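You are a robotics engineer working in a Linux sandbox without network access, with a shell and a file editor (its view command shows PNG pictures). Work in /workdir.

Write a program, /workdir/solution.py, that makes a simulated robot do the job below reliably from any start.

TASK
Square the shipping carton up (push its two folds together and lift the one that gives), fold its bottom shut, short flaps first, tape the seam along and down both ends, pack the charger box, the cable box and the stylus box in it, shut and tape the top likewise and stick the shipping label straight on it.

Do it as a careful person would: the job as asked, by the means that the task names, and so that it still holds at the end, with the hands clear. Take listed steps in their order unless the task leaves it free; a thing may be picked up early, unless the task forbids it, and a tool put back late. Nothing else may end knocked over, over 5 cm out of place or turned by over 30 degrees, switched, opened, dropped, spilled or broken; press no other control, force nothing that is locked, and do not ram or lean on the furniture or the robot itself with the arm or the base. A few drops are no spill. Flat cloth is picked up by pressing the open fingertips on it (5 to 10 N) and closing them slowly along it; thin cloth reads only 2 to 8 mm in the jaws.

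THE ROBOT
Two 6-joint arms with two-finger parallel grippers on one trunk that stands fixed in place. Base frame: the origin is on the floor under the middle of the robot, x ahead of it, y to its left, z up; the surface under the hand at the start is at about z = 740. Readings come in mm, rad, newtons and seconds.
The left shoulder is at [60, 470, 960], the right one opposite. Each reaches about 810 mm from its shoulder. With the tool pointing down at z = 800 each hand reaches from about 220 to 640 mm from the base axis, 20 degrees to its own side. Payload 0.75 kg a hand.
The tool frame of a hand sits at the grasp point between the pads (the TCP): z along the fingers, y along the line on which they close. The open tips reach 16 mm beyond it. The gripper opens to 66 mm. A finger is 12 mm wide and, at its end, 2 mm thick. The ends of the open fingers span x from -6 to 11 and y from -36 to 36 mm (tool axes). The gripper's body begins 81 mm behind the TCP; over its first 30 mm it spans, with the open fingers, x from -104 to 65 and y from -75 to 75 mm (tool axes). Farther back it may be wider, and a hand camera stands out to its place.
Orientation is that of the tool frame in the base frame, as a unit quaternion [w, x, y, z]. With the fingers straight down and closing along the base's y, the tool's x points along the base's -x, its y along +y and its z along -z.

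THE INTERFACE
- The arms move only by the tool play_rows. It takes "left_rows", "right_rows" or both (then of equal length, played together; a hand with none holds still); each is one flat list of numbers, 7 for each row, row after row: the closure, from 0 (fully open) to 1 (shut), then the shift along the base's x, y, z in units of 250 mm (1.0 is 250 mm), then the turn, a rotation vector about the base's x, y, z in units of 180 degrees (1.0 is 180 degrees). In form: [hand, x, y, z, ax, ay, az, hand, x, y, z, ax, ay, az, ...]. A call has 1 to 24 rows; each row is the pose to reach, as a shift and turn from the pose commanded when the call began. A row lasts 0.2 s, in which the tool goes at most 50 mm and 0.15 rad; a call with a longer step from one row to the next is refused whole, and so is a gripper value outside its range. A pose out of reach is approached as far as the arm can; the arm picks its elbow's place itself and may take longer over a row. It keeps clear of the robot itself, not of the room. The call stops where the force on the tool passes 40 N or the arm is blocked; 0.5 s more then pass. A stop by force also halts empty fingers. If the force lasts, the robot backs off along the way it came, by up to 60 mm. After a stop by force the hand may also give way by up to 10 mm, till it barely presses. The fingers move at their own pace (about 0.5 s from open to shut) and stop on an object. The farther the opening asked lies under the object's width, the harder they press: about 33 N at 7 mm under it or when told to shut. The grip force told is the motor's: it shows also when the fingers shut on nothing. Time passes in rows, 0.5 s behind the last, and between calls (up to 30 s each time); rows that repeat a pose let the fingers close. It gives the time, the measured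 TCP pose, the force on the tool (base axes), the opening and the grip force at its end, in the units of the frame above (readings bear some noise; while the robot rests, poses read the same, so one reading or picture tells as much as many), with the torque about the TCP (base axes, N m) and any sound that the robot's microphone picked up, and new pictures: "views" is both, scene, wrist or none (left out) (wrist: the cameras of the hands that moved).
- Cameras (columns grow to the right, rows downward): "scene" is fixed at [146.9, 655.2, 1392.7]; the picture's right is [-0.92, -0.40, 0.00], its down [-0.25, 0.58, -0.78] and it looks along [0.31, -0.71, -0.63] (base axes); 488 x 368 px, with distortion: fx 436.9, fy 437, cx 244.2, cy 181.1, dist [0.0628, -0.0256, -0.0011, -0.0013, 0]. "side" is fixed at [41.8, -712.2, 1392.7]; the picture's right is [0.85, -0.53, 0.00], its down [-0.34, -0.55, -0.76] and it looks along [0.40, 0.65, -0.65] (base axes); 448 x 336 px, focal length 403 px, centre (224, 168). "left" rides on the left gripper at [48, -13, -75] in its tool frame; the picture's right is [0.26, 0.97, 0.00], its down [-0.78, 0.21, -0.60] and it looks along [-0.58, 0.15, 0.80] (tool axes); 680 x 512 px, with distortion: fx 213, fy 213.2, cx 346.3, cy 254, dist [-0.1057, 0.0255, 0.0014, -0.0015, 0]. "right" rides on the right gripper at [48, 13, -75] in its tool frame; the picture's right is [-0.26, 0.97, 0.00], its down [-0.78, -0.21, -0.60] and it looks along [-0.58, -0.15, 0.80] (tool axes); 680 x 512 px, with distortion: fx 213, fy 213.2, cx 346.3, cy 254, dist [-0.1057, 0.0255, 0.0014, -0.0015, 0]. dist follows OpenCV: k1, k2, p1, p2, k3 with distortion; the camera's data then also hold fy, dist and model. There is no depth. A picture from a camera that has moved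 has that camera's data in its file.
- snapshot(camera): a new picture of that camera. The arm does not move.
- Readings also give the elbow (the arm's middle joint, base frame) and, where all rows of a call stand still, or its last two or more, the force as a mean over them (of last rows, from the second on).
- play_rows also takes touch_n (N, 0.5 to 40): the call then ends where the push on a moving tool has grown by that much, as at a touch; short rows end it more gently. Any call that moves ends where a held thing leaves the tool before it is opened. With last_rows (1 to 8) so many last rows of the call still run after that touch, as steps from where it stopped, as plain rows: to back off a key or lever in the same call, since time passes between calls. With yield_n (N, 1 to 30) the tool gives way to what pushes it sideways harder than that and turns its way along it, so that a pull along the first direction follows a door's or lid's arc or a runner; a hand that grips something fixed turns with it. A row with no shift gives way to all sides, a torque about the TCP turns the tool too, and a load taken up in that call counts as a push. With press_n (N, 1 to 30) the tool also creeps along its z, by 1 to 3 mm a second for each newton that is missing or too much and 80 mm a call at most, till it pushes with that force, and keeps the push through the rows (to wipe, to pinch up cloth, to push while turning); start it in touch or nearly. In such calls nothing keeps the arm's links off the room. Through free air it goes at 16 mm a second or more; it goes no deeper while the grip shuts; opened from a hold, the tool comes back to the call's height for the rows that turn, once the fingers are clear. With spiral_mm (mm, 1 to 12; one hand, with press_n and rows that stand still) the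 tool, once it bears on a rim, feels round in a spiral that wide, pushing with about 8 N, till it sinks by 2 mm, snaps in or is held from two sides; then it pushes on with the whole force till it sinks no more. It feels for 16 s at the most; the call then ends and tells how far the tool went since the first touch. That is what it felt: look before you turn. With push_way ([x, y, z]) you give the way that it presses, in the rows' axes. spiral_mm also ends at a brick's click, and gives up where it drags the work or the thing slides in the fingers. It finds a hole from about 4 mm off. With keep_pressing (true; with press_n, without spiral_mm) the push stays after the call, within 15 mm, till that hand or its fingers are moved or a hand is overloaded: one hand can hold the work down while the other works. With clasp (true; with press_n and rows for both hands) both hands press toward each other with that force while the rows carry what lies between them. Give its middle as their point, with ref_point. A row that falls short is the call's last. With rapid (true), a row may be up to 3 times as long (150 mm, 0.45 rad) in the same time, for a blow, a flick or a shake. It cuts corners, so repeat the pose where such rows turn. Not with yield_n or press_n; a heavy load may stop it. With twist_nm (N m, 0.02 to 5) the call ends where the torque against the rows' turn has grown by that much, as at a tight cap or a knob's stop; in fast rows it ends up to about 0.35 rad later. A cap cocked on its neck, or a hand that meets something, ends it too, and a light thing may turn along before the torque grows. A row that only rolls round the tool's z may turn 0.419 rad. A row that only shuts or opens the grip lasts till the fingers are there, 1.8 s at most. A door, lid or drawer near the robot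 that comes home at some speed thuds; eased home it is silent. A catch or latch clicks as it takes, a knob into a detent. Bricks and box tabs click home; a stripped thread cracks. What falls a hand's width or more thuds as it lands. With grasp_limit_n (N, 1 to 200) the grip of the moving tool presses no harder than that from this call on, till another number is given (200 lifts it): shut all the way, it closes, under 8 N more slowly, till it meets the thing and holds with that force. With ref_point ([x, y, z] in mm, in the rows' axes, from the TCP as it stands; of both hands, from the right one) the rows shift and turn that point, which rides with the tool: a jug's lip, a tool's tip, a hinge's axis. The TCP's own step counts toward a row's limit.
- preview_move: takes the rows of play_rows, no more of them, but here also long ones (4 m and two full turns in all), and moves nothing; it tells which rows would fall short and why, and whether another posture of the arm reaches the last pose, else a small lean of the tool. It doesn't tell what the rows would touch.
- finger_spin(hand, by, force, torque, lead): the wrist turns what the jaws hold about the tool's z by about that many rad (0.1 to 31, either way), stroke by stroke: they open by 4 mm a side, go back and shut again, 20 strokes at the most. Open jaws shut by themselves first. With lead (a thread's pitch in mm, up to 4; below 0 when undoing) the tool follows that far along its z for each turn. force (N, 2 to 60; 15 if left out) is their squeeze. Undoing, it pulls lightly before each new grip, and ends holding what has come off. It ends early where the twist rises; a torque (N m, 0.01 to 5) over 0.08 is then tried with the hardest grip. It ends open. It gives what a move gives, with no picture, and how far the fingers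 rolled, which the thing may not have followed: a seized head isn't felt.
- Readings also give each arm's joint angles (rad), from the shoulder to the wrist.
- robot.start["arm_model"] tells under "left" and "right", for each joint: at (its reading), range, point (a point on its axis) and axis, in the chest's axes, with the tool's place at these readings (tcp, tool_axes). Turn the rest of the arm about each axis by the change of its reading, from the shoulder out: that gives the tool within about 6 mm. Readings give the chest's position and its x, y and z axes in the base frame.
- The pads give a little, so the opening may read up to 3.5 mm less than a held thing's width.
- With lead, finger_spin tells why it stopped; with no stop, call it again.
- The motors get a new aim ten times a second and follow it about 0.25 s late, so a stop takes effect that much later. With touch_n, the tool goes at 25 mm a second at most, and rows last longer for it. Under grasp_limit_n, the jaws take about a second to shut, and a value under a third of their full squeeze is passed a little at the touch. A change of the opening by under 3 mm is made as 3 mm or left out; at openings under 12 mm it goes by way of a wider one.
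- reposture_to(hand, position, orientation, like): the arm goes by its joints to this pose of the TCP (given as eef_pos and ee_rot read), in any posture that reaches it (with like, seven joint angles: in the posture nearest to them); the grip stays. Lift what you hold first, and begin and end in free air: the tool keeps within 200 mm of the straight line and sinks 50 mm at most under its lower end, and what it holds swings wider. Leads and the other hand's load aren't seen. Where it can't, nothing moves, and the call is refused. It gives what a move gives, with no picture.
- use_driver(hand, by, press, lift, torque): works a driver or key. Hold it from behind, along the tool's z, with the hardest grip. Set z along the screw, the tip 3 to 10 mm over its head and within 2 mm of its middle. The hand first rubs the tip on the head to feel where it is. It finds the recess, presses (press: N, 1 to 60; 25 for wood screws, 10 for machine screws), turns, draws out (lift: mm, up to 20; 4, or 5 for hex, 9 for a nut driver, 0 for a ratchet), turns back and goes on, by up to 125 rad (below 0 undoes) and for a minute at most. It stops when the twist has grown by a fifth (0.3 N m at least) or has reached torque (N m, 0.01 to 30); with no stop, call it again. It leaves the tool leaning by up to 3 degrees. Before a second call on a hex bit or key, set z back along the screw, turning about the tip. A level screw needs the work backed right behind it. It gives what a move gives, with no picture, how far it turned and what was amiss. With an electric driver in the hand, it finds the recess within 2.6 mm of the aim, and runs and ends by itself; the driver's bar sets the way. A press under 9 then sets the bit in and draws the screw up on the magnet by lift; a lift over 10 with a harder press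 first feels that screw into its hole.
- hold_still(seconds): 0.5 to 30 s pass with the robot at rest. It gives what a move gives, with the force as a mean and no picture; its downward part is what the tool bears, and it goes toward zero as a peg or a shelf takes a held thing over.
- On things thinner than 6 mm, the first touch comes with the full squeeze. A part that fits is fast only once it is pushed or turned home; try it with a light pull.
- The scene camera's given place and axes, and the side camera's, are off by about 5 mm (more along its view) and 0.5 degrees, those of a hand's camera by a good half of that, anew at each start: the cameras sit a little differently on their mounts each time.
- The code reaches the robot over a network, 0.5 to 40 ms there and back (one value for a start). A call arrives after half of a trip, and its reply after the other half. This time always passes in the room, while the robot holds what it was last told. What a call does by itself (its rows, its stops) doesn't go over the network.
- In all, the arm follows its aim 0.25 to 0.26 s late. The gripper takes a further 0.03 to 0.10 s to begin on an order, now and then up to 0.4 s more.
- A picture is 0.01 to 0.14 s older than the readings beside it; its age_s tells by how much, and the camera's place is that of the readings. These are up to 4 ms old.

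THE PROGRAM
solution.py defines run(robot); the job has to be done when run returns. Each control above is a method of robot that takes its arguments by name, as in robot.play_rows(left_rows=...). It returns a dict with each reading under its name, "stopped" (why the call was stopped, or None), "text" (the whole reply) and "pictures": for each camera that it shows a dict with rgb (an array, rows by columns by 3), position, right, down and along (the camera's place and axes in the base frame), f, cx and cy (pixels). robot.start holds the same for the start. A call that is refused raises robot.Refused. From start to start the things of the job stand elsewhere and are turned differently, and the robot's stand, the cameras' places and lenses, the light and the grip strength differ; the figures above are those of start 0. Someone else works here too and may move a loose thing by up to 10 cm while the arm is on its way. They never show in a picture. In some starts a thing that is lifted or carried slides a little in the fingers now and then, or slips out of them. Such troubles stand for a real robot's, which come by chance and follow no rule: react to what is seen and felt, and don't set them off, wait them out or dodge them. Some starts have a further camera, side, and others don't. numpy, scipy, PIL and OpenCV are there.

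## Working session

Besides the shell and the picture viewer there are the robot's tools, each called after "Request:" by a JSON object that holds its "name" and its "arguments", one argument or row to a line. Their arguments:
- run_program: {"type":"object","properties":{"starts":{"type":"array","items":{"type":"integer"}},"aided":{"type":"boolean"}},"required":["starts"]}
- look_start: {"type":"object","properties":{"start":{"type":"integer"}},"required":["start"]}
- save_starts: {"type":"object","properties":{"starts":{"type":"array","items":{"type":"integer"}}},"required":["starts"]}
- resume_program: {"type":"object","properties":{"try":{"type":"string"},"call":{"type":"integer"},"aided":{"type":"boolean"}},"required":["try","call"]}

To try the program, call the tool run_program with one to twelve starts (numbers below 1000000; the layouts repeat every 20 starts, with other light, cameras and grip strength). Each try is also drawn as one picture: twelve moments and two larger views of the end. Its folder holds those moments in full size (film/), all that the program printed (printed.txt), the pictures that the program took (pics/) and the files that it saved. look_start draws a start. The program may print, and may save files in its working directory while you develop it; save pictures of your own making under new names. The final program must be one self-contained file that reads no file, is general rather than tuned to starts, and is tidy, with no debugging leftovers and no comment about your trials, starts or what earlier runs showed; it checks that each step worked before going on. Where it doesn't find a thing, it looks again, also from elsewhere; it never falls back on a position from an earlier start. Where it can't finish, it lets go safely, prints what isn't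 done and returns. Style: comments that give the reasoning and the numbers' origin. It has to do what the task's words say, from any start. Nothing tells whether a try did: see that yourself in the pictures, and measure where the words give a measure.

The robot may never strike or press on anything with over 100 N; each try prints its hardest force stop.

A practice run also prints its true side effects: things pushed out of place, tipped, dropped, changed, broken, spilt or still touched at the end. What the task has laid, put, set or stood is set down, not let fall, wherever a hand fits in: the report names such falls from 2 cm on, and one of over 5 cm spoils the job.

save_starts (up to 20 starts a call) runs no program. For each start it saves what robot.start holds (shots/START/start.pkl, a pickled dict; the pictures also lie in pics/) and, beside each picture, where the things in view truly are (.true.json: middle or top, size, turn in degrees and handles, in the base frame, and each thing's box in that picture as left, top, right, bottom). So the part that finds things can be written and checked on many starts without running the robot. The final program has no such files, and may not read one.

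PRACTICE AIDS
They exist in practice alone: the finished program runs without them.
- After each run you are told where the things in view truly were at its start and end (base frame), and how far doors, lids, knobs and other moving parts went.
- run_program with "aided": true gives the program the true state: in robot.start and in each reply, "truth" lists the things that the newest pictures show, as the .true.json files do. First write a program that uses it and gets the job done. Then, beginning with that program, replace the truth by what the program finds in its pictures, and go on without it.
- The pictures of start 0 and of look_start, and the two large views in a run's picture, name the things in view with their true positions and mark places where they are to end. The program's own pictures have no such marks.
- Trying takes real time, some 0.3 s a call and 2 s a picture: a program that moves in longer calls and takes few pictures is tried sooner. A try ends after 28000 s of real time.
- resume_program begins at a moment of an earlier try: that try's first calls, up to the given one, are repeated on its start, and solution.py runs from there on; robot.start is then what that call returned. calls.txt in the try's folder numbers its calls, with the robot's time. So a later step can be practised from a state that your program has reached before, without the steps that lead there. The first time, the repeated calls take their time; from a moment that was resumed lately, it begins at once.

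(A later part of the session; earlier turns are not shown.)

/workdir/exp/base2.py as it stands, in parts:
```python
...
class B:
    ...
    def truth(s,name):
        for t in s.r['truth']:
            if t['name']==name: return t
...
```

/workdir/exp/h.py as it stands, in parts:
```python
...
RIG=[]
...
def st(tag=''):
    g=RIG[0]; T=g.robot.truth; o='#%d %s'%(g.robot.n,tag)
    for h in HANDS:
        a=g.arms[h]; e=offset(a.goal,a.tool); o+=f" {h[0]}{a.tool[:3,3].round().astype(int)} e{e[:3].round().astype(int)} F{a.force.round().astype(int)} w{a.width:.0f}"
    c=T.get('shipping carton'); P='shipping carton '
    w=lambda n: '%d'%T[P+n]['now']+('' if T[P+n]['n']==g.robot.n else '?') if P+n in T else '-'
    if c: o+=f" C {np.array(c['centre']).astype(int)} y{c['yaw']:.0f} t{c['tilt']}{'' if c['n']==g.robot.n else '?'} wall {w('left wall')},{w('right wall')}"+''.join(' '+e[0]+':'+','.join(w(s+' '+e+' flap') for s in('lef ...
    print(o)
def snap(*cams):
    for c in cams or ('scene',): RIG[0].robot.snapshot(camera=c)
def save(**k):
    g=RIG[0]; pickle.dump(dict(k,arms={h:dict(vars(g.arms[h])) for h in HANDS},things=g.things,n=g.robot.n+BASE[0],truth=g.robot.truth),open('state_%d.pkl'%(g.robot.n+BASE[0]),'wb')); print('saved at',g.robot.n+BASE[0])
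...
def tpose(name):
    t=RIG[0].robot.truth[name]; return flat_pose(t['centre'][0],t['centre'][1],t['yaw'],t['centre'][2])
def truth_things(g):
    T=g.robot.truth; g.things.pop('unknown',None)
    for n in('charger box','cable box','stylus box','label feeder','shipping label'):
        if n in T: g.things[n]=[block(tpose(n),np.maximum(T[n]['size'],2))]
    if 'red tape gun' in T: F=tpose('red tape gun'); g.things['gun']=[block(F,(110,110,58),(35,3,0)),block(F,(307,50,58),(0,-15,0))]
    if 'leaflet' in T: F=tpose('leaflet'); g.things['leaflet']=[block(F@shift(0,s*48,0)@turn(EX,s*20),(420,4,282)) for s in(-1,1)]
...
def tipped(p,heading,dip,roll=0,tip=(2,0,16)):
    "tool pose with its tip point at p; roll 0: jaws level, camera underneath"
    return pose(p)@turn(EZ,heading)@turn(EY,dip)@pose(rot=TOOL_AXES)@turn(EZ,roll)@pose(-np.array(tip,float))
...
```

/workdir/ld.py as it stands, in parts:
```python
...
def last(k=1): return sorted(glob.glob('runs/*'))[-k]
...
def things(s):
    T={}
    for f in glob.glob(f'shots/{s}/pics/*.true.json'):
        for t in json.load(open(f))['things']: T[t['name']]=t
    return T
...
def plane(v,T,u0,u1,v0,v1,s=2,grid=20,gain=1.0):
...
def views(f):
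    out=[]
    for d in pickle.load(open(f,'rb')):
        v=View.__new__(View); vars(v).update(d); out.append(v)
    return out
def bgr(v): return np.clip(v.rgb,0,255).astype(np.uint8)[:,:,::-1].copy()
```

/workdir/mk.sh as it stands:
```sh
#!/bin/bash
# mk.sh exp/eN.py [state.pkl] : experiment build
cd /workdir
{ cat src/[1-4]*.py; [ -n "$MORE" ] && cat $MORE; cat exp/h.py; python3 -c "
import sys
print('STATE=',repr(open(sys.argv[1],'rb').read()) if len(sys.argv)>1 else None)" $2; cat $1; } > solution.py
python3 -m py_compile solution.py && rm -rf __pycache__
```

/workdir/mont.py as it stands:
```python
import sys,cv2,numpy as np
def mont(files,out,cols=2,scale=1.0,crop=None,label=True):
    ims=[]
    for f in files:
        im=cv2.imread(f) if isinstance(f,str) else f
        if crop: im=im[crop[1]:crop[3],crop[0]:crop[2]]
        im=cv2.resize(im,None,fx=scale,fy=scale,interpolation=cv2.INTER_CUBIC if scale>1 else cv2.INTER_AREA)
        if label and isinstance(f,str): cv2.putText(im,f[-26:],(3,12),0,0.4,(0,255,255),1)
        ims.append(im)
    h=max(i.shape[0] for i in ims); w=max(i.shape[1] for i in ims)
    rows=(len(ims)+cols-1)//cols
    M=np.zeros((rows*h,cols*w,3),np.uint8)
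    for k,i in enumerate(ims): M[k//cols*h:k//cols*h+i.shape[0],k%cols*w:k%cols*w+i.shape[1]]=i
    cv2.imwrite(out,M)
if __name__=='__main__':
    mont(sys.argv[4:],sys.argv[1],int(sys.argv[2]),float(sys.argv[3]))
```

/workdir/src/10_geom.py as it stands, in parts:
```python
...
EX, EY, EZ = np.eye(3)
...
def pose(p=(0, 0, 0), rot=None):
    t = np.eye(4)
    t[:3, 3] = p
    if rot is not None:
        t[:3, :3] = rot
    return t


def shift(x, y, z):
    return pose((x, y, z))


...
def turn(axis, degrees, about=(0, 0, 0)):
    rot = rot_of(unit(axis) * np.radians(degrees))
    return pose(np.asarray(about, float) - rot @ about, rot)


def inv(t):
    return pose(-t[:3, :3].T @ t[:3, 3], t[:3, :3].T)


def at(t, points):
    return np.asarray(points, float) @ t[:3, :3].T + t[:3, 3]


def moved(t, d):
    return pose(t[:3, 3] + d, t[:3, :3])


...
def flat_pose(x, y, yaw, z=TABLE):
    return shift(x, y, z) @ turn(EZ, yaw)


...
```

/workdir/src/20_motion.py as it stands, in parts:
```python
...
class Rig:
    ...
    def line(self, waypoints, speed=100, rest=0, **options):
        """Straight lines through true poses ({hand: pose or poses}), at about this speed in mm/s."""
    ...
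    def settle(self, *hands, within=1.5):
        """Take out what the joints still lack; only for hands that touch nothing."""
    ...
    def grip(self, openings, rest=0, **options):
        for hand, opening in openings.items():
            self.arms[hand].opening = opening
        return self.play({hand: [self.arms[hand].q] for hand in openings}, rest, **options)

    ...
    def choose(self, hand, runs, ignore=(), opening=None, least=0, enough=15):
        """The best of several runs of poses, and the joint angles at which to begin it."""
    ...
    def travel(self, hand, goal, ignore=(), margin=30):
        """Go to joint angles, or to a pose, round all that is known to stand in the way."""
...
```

```bash
cd /workdir && ./o | cut -c1-250; python3 - <<'E'
from ld import *
V=views(last()+'/views.pkl')
mont([bgr(v)[:330] for v in V],'v/a.png',2,1)
E
```

```text
runs/018_start14
{'name': 'red tape gun', 'centre': [381.0, -495.0, 769.0], 'size': [307.0, 125.0, 58.0], 'yaw': 9.0, 'tilt': 0, 'foot_top_z': [740.0, 798.0], 'handles': [[292.0, -527.0, 769.0]], 'n': 0}
   choose right 12 12 gap 65 [-0.1 -0.1  2.4 -0.1  0.9  0.2]
   choose right 12 12 gap 85 [-0.   0.2  1.9 -0.1  1.   0.3]
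   choose right 12 12 gap 45 [ 0.   0.5  1.5 -0.1  1.1  0.3]
   choose right 12 12 gap 44 [-0.4  0.9  1.1  0.6  1.6  0.3]
   choose right 12 12 gap 20 [ 0.5  0.6  1.5 -0.8  1.3  0. ]
   choose right 12 12 gap 59 [-0.7  0.5  1.8  0.4  1.5 -0.1]
   choose right 12 0 gap -inf None
```

View /workdir/v/a.png

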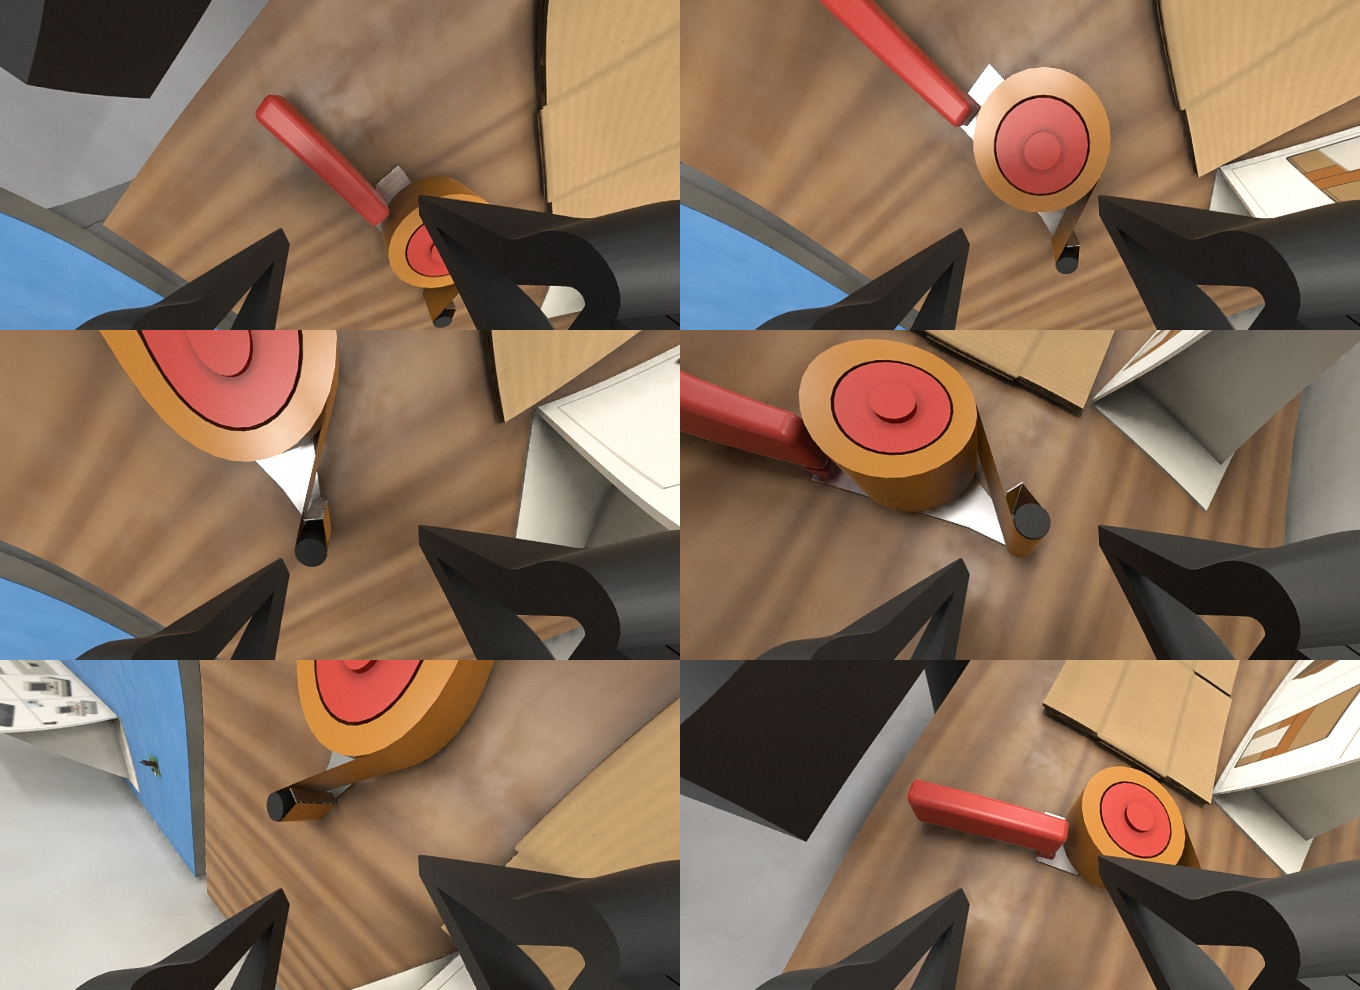

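```bash
cd /workdir && python3 - <<'E'
from ld import *
V=views(last()+'/views.pkl')
F=lambda z: flat_pose(381,-495,9,z)@np.diag([1,-1,1,1])
mont([plane(V[1],F(794),-20,170,-80,80,3.5,20,1.2),plane(V[3],F(794),-20,170,-80,80,3.5,20,1.2),plane(V[0],F(787),-170,20,-80,80,3.5,20,1.2),plane(V[5],F(787),-170,20,-80,80,3.5,20,1.2)],'v/a.png',2,1)
mont([plane(V[2],F(794),90,170,-30,50,8,10,1.5),plane(V[4],F(794),90,170,-30,50,8,10,1.5)],'v/b.png',2,1)
E
```

```text
(no output)
```

View /workdir/v/a.png

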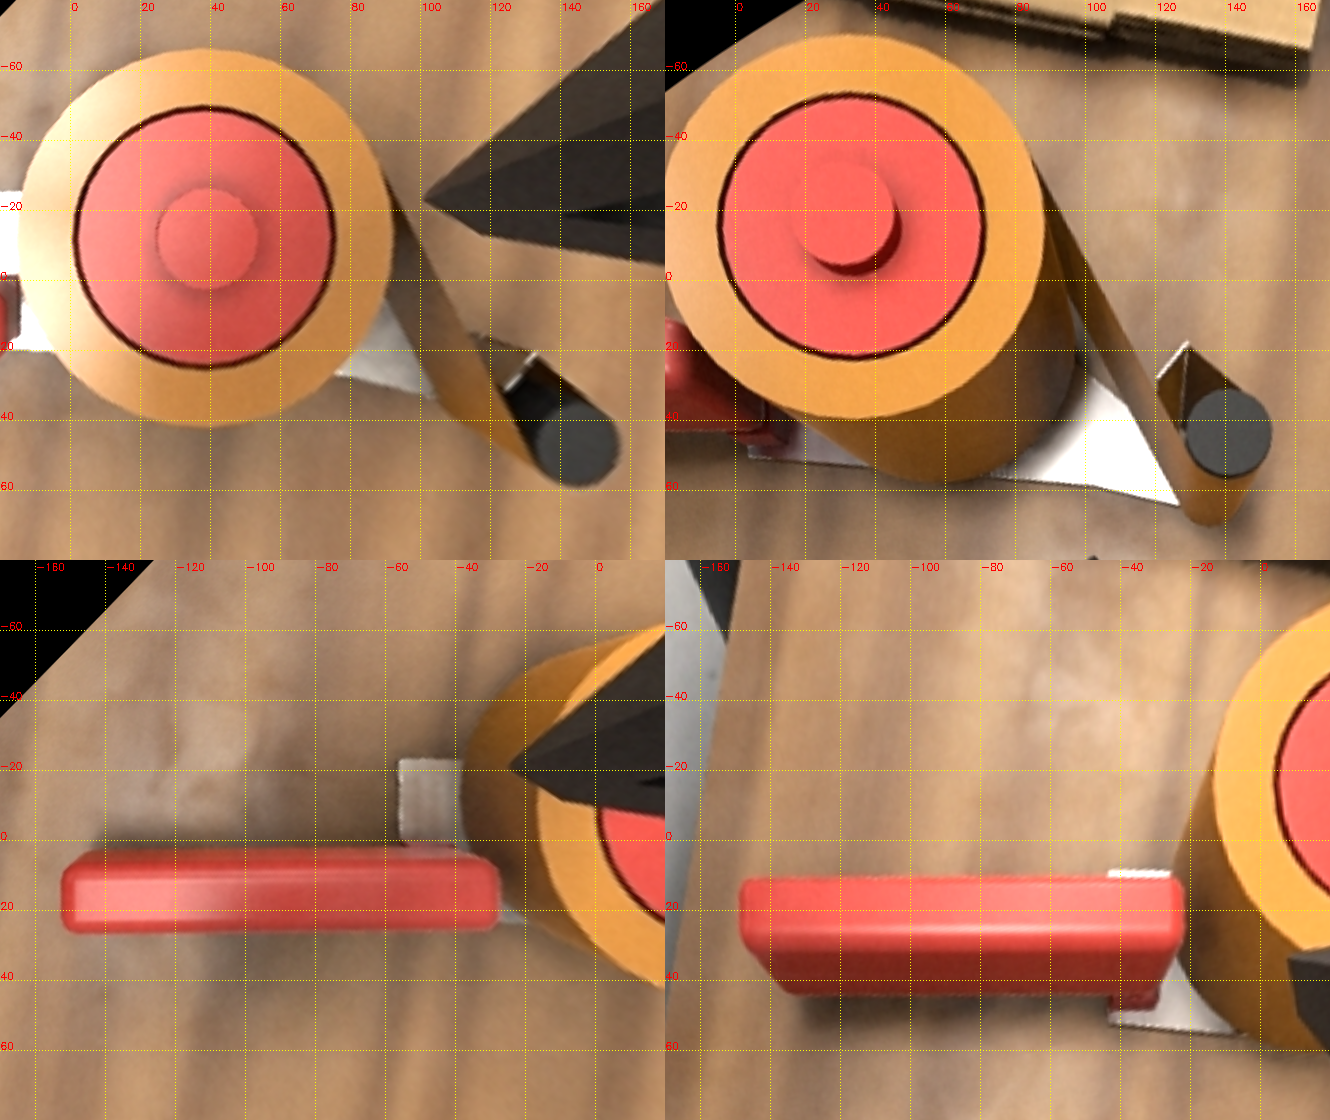

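View /workdir/v/b.png

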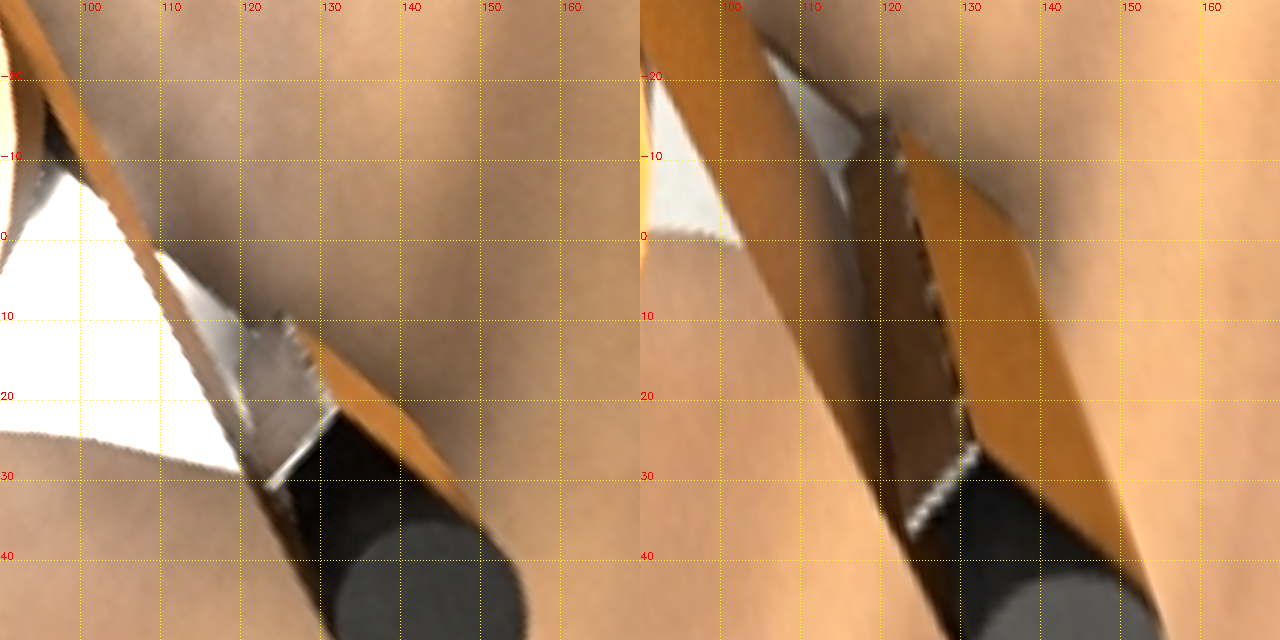

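```bash
cd /workdir
cat >> exp/h.py <<'E'
def gun_balls(GT):
    P=[(38,10,0,60),(143,-47,-12,14),(143,-47,12,14),(100,-20,0,30)]+[(x,-17,0,20) for x in(-140,-110,-80)]
    P=np.array(P,float); return np.c_[at(GT,P[:,:3]),P[:,3]]
def gst():
    t=RIG[0].robot.truth.get('red tape gun'); print('      gun',{k:v for k,v in t.items() if k not in('name','box','size')})
E
cat > exp/e8.py <<'E'
def main(g,S):
    truth_things(g); F=tpose('red tape gun'); flat=S['flat']; a=g.arms['right']
    G=F@shift(0,2,0)@tipped((-47,-17.5,-23),0,90,0,(4,0,16))
    g.grip({'right':50},grasp_limit_n=200)
    run,q=g.choose('right',[[moved(G,(0,0,80)),G]],ignore=['gun','table'])
    g.travel('right',q); g.settle('right'); g.line({'right':G}); g.settle('right'); st('at'); snap('right'); gst()
    g.grip({'right':0}); st('grip'); print(g.reply['right_finger_force']); snap('right'); gst()
    GT=inv(a.tool)@F@shift(0,2,0); a.load=gun_balls(GT); del g.things['gun']
    g.line({'right':moved(G,(0,0,100))},speed=60); st('lift'); snap('right'); gst()
    g.line({'right':moved(G,(0,0,99))}); st('down1');g.line({'right':moved(G,(0,0,90))}); st('down10')
    def U(p,phi,hd=0): # roller centre at p, tool heading hd
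        return pose(p)@turn(EZ,hd)@turn(EX,phi)@pose(rot=np.array([[0,0,-1],[0,-1,0],[-1,0,0.]]))@shift(-143,47,0)@inv(GT)
    p0=at(flat,(0,-130,12.5+12))
    run,q=g.choose('right',[[U(p0+(0,0,60),0),U(p0,0),U(p0+(0,120,0),0)]],ignore=['table'])
    g.travel('right',q); g.settle('right'); st('over'); snap('right','scene'); gst()
    save(flat=flat,GT=GT)
E
./mk.sh exp/e8.py runs/011_start14/state_68.pkl
```

```text
(no output)
```

Request:
{"name": "resume_program", "arguments": {
  "try": "011_start14",
  "call": 68,
  "aided": true
}}

```text
start 14: the program ran to its end; ended at 166 s after 20 calls; force stops 0; side effects: ship gun is still touched; picture: runs/019_start14/film.png
truly, at the start (base frame, mm): shipping carton middle [424.0, -91.0, 742.0], turned -92.0 degrees; charger box middle [356.0, 84.0, 758.0], turned 37.0 degrees; shipping carton inside top [380.0, -89.0, 818.0], turned -92.0 degrees; cable box middle [357.0, 255.0, 752.0], turned 98.0 degrees; stylus box middle [258.0, 123.0, 751.0], turned -97.0 degrees; shipping label middle [526.0, 179.0, 815.0], turned -107.0 degrees; shipping carton left bottom flap middle [341.0, -53.0, 748.0], turned to 0.0 degrees (shut 90.0, open 0.0); shipping carton front bottom flap middle [335.0, -88.0, 742.0], turned to 0.0 degrees (shut 90.0, open 0.0); shipping carton left wall middle [426.0, -56.0, 748.0], turned to 2.0 degrees (shut 90.0, open 0.0); label feeder middle [551.0, 172.0, 777.0], turned -107.0 degrees; shipping carton back bottom flap middle [330.0, -238.0, 751.0], turned to 0.0 degrees (shut 90.0, open 0.0); shipping carton back wall middle [419.0, -241.0, 751.0], turned to 178.0 degrees (shut 90.0, open 0.0); shipping carton left top flap middle [510.0, -59.0, 748.0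], turned to 0.0 degrees (shut 90.0, open 0.0); shipping carton front top flap middle [513.0, -94.0, 742.0], turned to 0.0 degrees (shut 90.0, open 0.0); shipping carton back top flap middle [508.0, -244.0, 751.0], turned to 0.0 degrees (shut 90.0, open 0.0); leaflet middle [704.0, -155.0, 873.0], turned -108.0 degrees
truly, at the end (base frame, mm): shipping carton middle [424.0, -91.0, 742.0], turned -92.0 degrees; charger box middle [253.0, 292.0, 758.0], turned -1.0 degrees; shipping carton inside top [380.0, -89.0, 818.0], turned -92.0 degrees; cable box middle [357.0, 255.0, 752.0], turned 98.0 degrees; stylus box middle [258.0, 123.0, 751.0], turned -97.0 degrees; shipping label middle [526.0, 179.0, 815.0], turned -107.0 degrees; red tape gun middle [443.0, -342.0, 963.0], turned -1.0 degrees; shipping carton back wall middle [419.0, -241.0, 751.0], turned to 178.0 degrees (shut 90.0, open 0.0); shipping carton back top flap middle [508.0, -244.0, 751.0], turned to 0.0 degrees (shut 90.0, open 0.0); shipping carton back bottom flap middle [330.0, -238.0, 751.0], turned to 0.0 degrees (shut 90.0, open 0.0); label feeder middle [551.0, 172.0, 777.0], turned -107.0 degrees; shipping carton front top flap middle [513.0, -94.0, 742.0], turned to 0.0 degrees (shut 90.0, open 0.0); shipping carton left bottom flap middle [341.0, -53.0, 748.0], turned to 0.0 degrees (shut 90.0, open 0.0); shipping carton front bottom flap middle [335.0, -88.0, 742.0], turned to 0.0 degrees (shut 90.0, open 0.0); leaflet middle [704.0, -155.0, 873.0], turned -108.0 degrees; shipping carton left wall middle [426.0, -56.0, 748.0], turned to 2.0 degrees (shut 90.0, open 0.0)
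truly, parts that move: shipping carton left bottom flap turns from 90 (shut) to 0 (open) degrees: 0 at the start, 0 to 0 on the way, 0 at the end; shipping carton front bottom flap turns from 90 (shut) to 0 (open) degrees: 0 at the start, 0 to 0 on the way, 0 at the end; shipping carton left wall turns from 90 (shut) to 0 (open) degrees: 2 at the start, 2 to 2 on the way, 2 at the end; shipping carton back bottom flap turns from 90 (shut) to 0 (open) degrees: 0 at the start, 0 to 0 on the way, 0 at the end; shipping carton back wall turns from 90 (shut) to 0 (open) degrees: 178 at the start, 178 to 178 on the way, 178 at the end; shipping carton left top flap turns from 90 (shut) to 0 (open) degrees: 0 at the start, 0 to 0 on the way, 0 at the end; shipping carton front top flap turns from 90 (shut) to 0 (open) degrees: 0 at the start, 0 to 0 on the way, 0 at the end; shipping carton back top flap turns from 90 (shut) to 0 (open) degrees: 0 at the start, 0 to 0 on the way, 0 at the end
```

```bash
cd /workdir && cat > pv <<'E'
#!/bin/bash
# pv N cols scale : montage of the newest run's last N pictures
cd /workdir; D=$(ls -d runs/* | tail -1); python3 mont.py v/a.png ${2:-3} ${3:-0.7} $(ls $D/pics/*.png | sort | tail -$1)
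E
chmod +x pv; ./o | cut -c1-220 | sed 's/ l\[.*w66 r/ r/; s/ C \[.*//'; ./pv 5
```

```text
runs/019_start14
   choose right 1 1 gap 96 [-0.1  0.   2.3 -0.1  0.8 -0.3]
#9 at r[ 341 -516  762] e[0 1 0] F[ -2   1 -10] w50
      gun {'centre': [381.0, -495.0, 769.0], 'yaw': 9.0, 'tilt': 0, 'foot_top_z': [740.0, 798.0], 'handles': [[292.0, -527.0, 769.0]], 'n': 10}
#11 grip r[ 341 -517  762] e[0 0 0] F[-1 -1 -5] w22
24.1
      gun {'centre': [381.0, -493.0, 769.0], 'yaw': 9.0, 'tilt': 0, 'foot_top_z': [740.0, 799.0], 'handles': [[291.0, -525.0, 770.0]], 'n': 12}
#13 lift r[ 341 -516  861] e[ 0  1 -1] F[  0   0 -14] w22
      gun {'centre': [383.0, -493.0, 841.0], 'yaw': 9.0, 'tilt': 31, 'foot_top_z': [736.0, 946.0], 'handles': [[306.0, -522.0, 889.0]], 'n': 14}
#15 down1 r[ 343 -516  862] e[2 1 1] F[ 3 -1 -2] w22
#16 down10 r[ 342 -516  855] e[1 1 3] F[0 1 6] w22
   choose right 1 1 gap 29 [ 0.8 -0.   2.6 -2.4  1.2 -0.5]
#18 over r[ 423 -323 1010] e[ 0  1 -1] F[ 3  2 -2] w22
      gun {'centre': [443.0, -342.0, 963.0], 'yaw': -1.0, 'tilt': 122, 'foot_top_z': [817.0, 1110.0], 'handles': [[393.0, -324.0, 1042.0]], 'n': 20}
saved at 88
```

View /workdir/v/a.png

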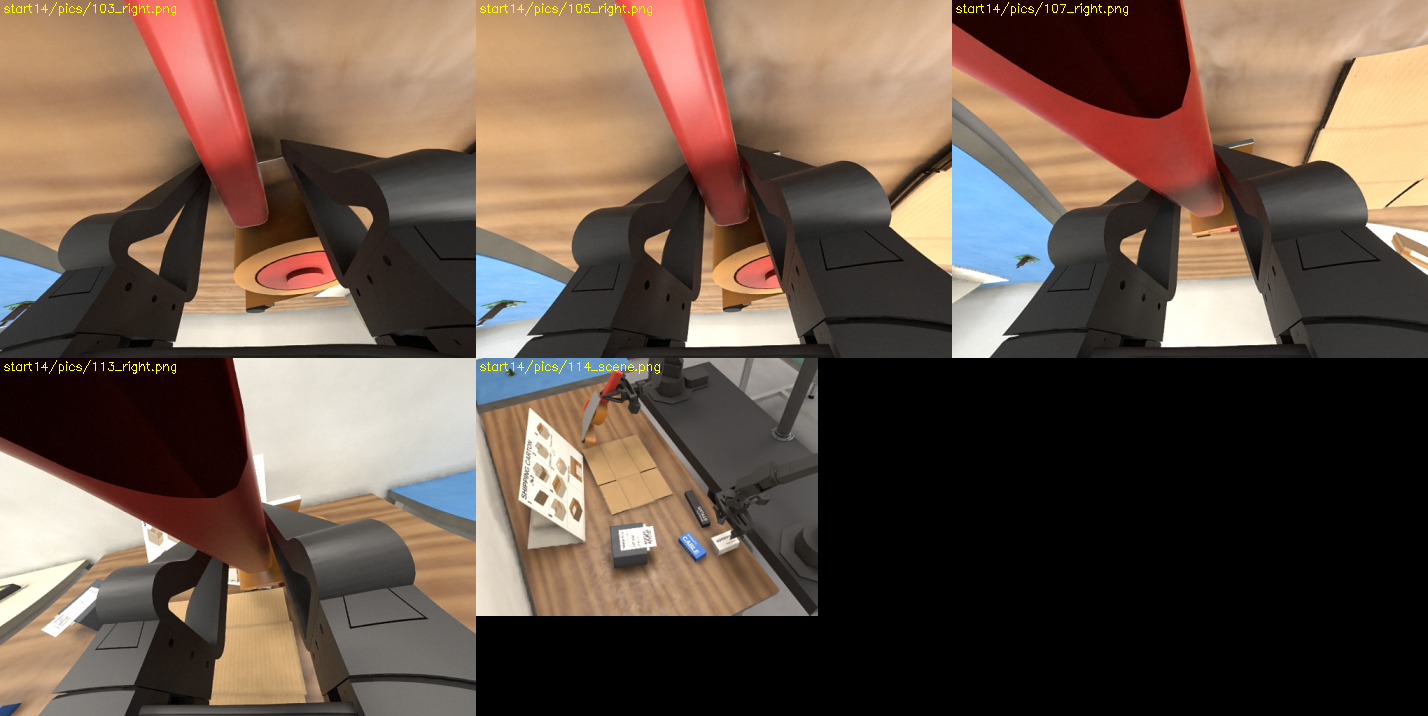

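```bash
cd /workdir && ls . src exp runs && wc -l src/* exp/*
```

```text
.:
cal1.pkl
cal1.py
cal2.py
dev.py
exp
ld.py
mk.sh
mont.py
o
pics
pv
runs
shots
solution.py
src
st14.pkl
start0
v

exp:
base.py
base2.py
e1.py
e2.py
e3.py
e4.py
e5.py
e6.py
e7.py
e8.py
h.py
kin.py

runs:
002_start18
003_start8
004_start19
005_start0
005_start13
006_start0
006_start4
007_start18
008_start14
009_start14
010_start14
011_start14
012_start14
013_start14
014_start14
015_start14
016_start14
017_start14
018_start14
019_start14

src:
10_geom.py
20_motion.py
30_view.py
40_calibrate.py
  163 src/10_geom.py
  296 src/20_motion.py
  130 src/30_view.py
  130 src/40_calibrate.py
   78 exp/base.py
   42 exp/base2.py
   17 exp/e1.py
   20 exp/e2.py
   26 exp/e3.py
   19 exp/e4.py
    9 exp/e5.py
   20 exp/e6.py
    9 exp/e7.py
   16 exp/e8.py
   70 exp/h.py
   26 exp/kin.py
 1071 total
```

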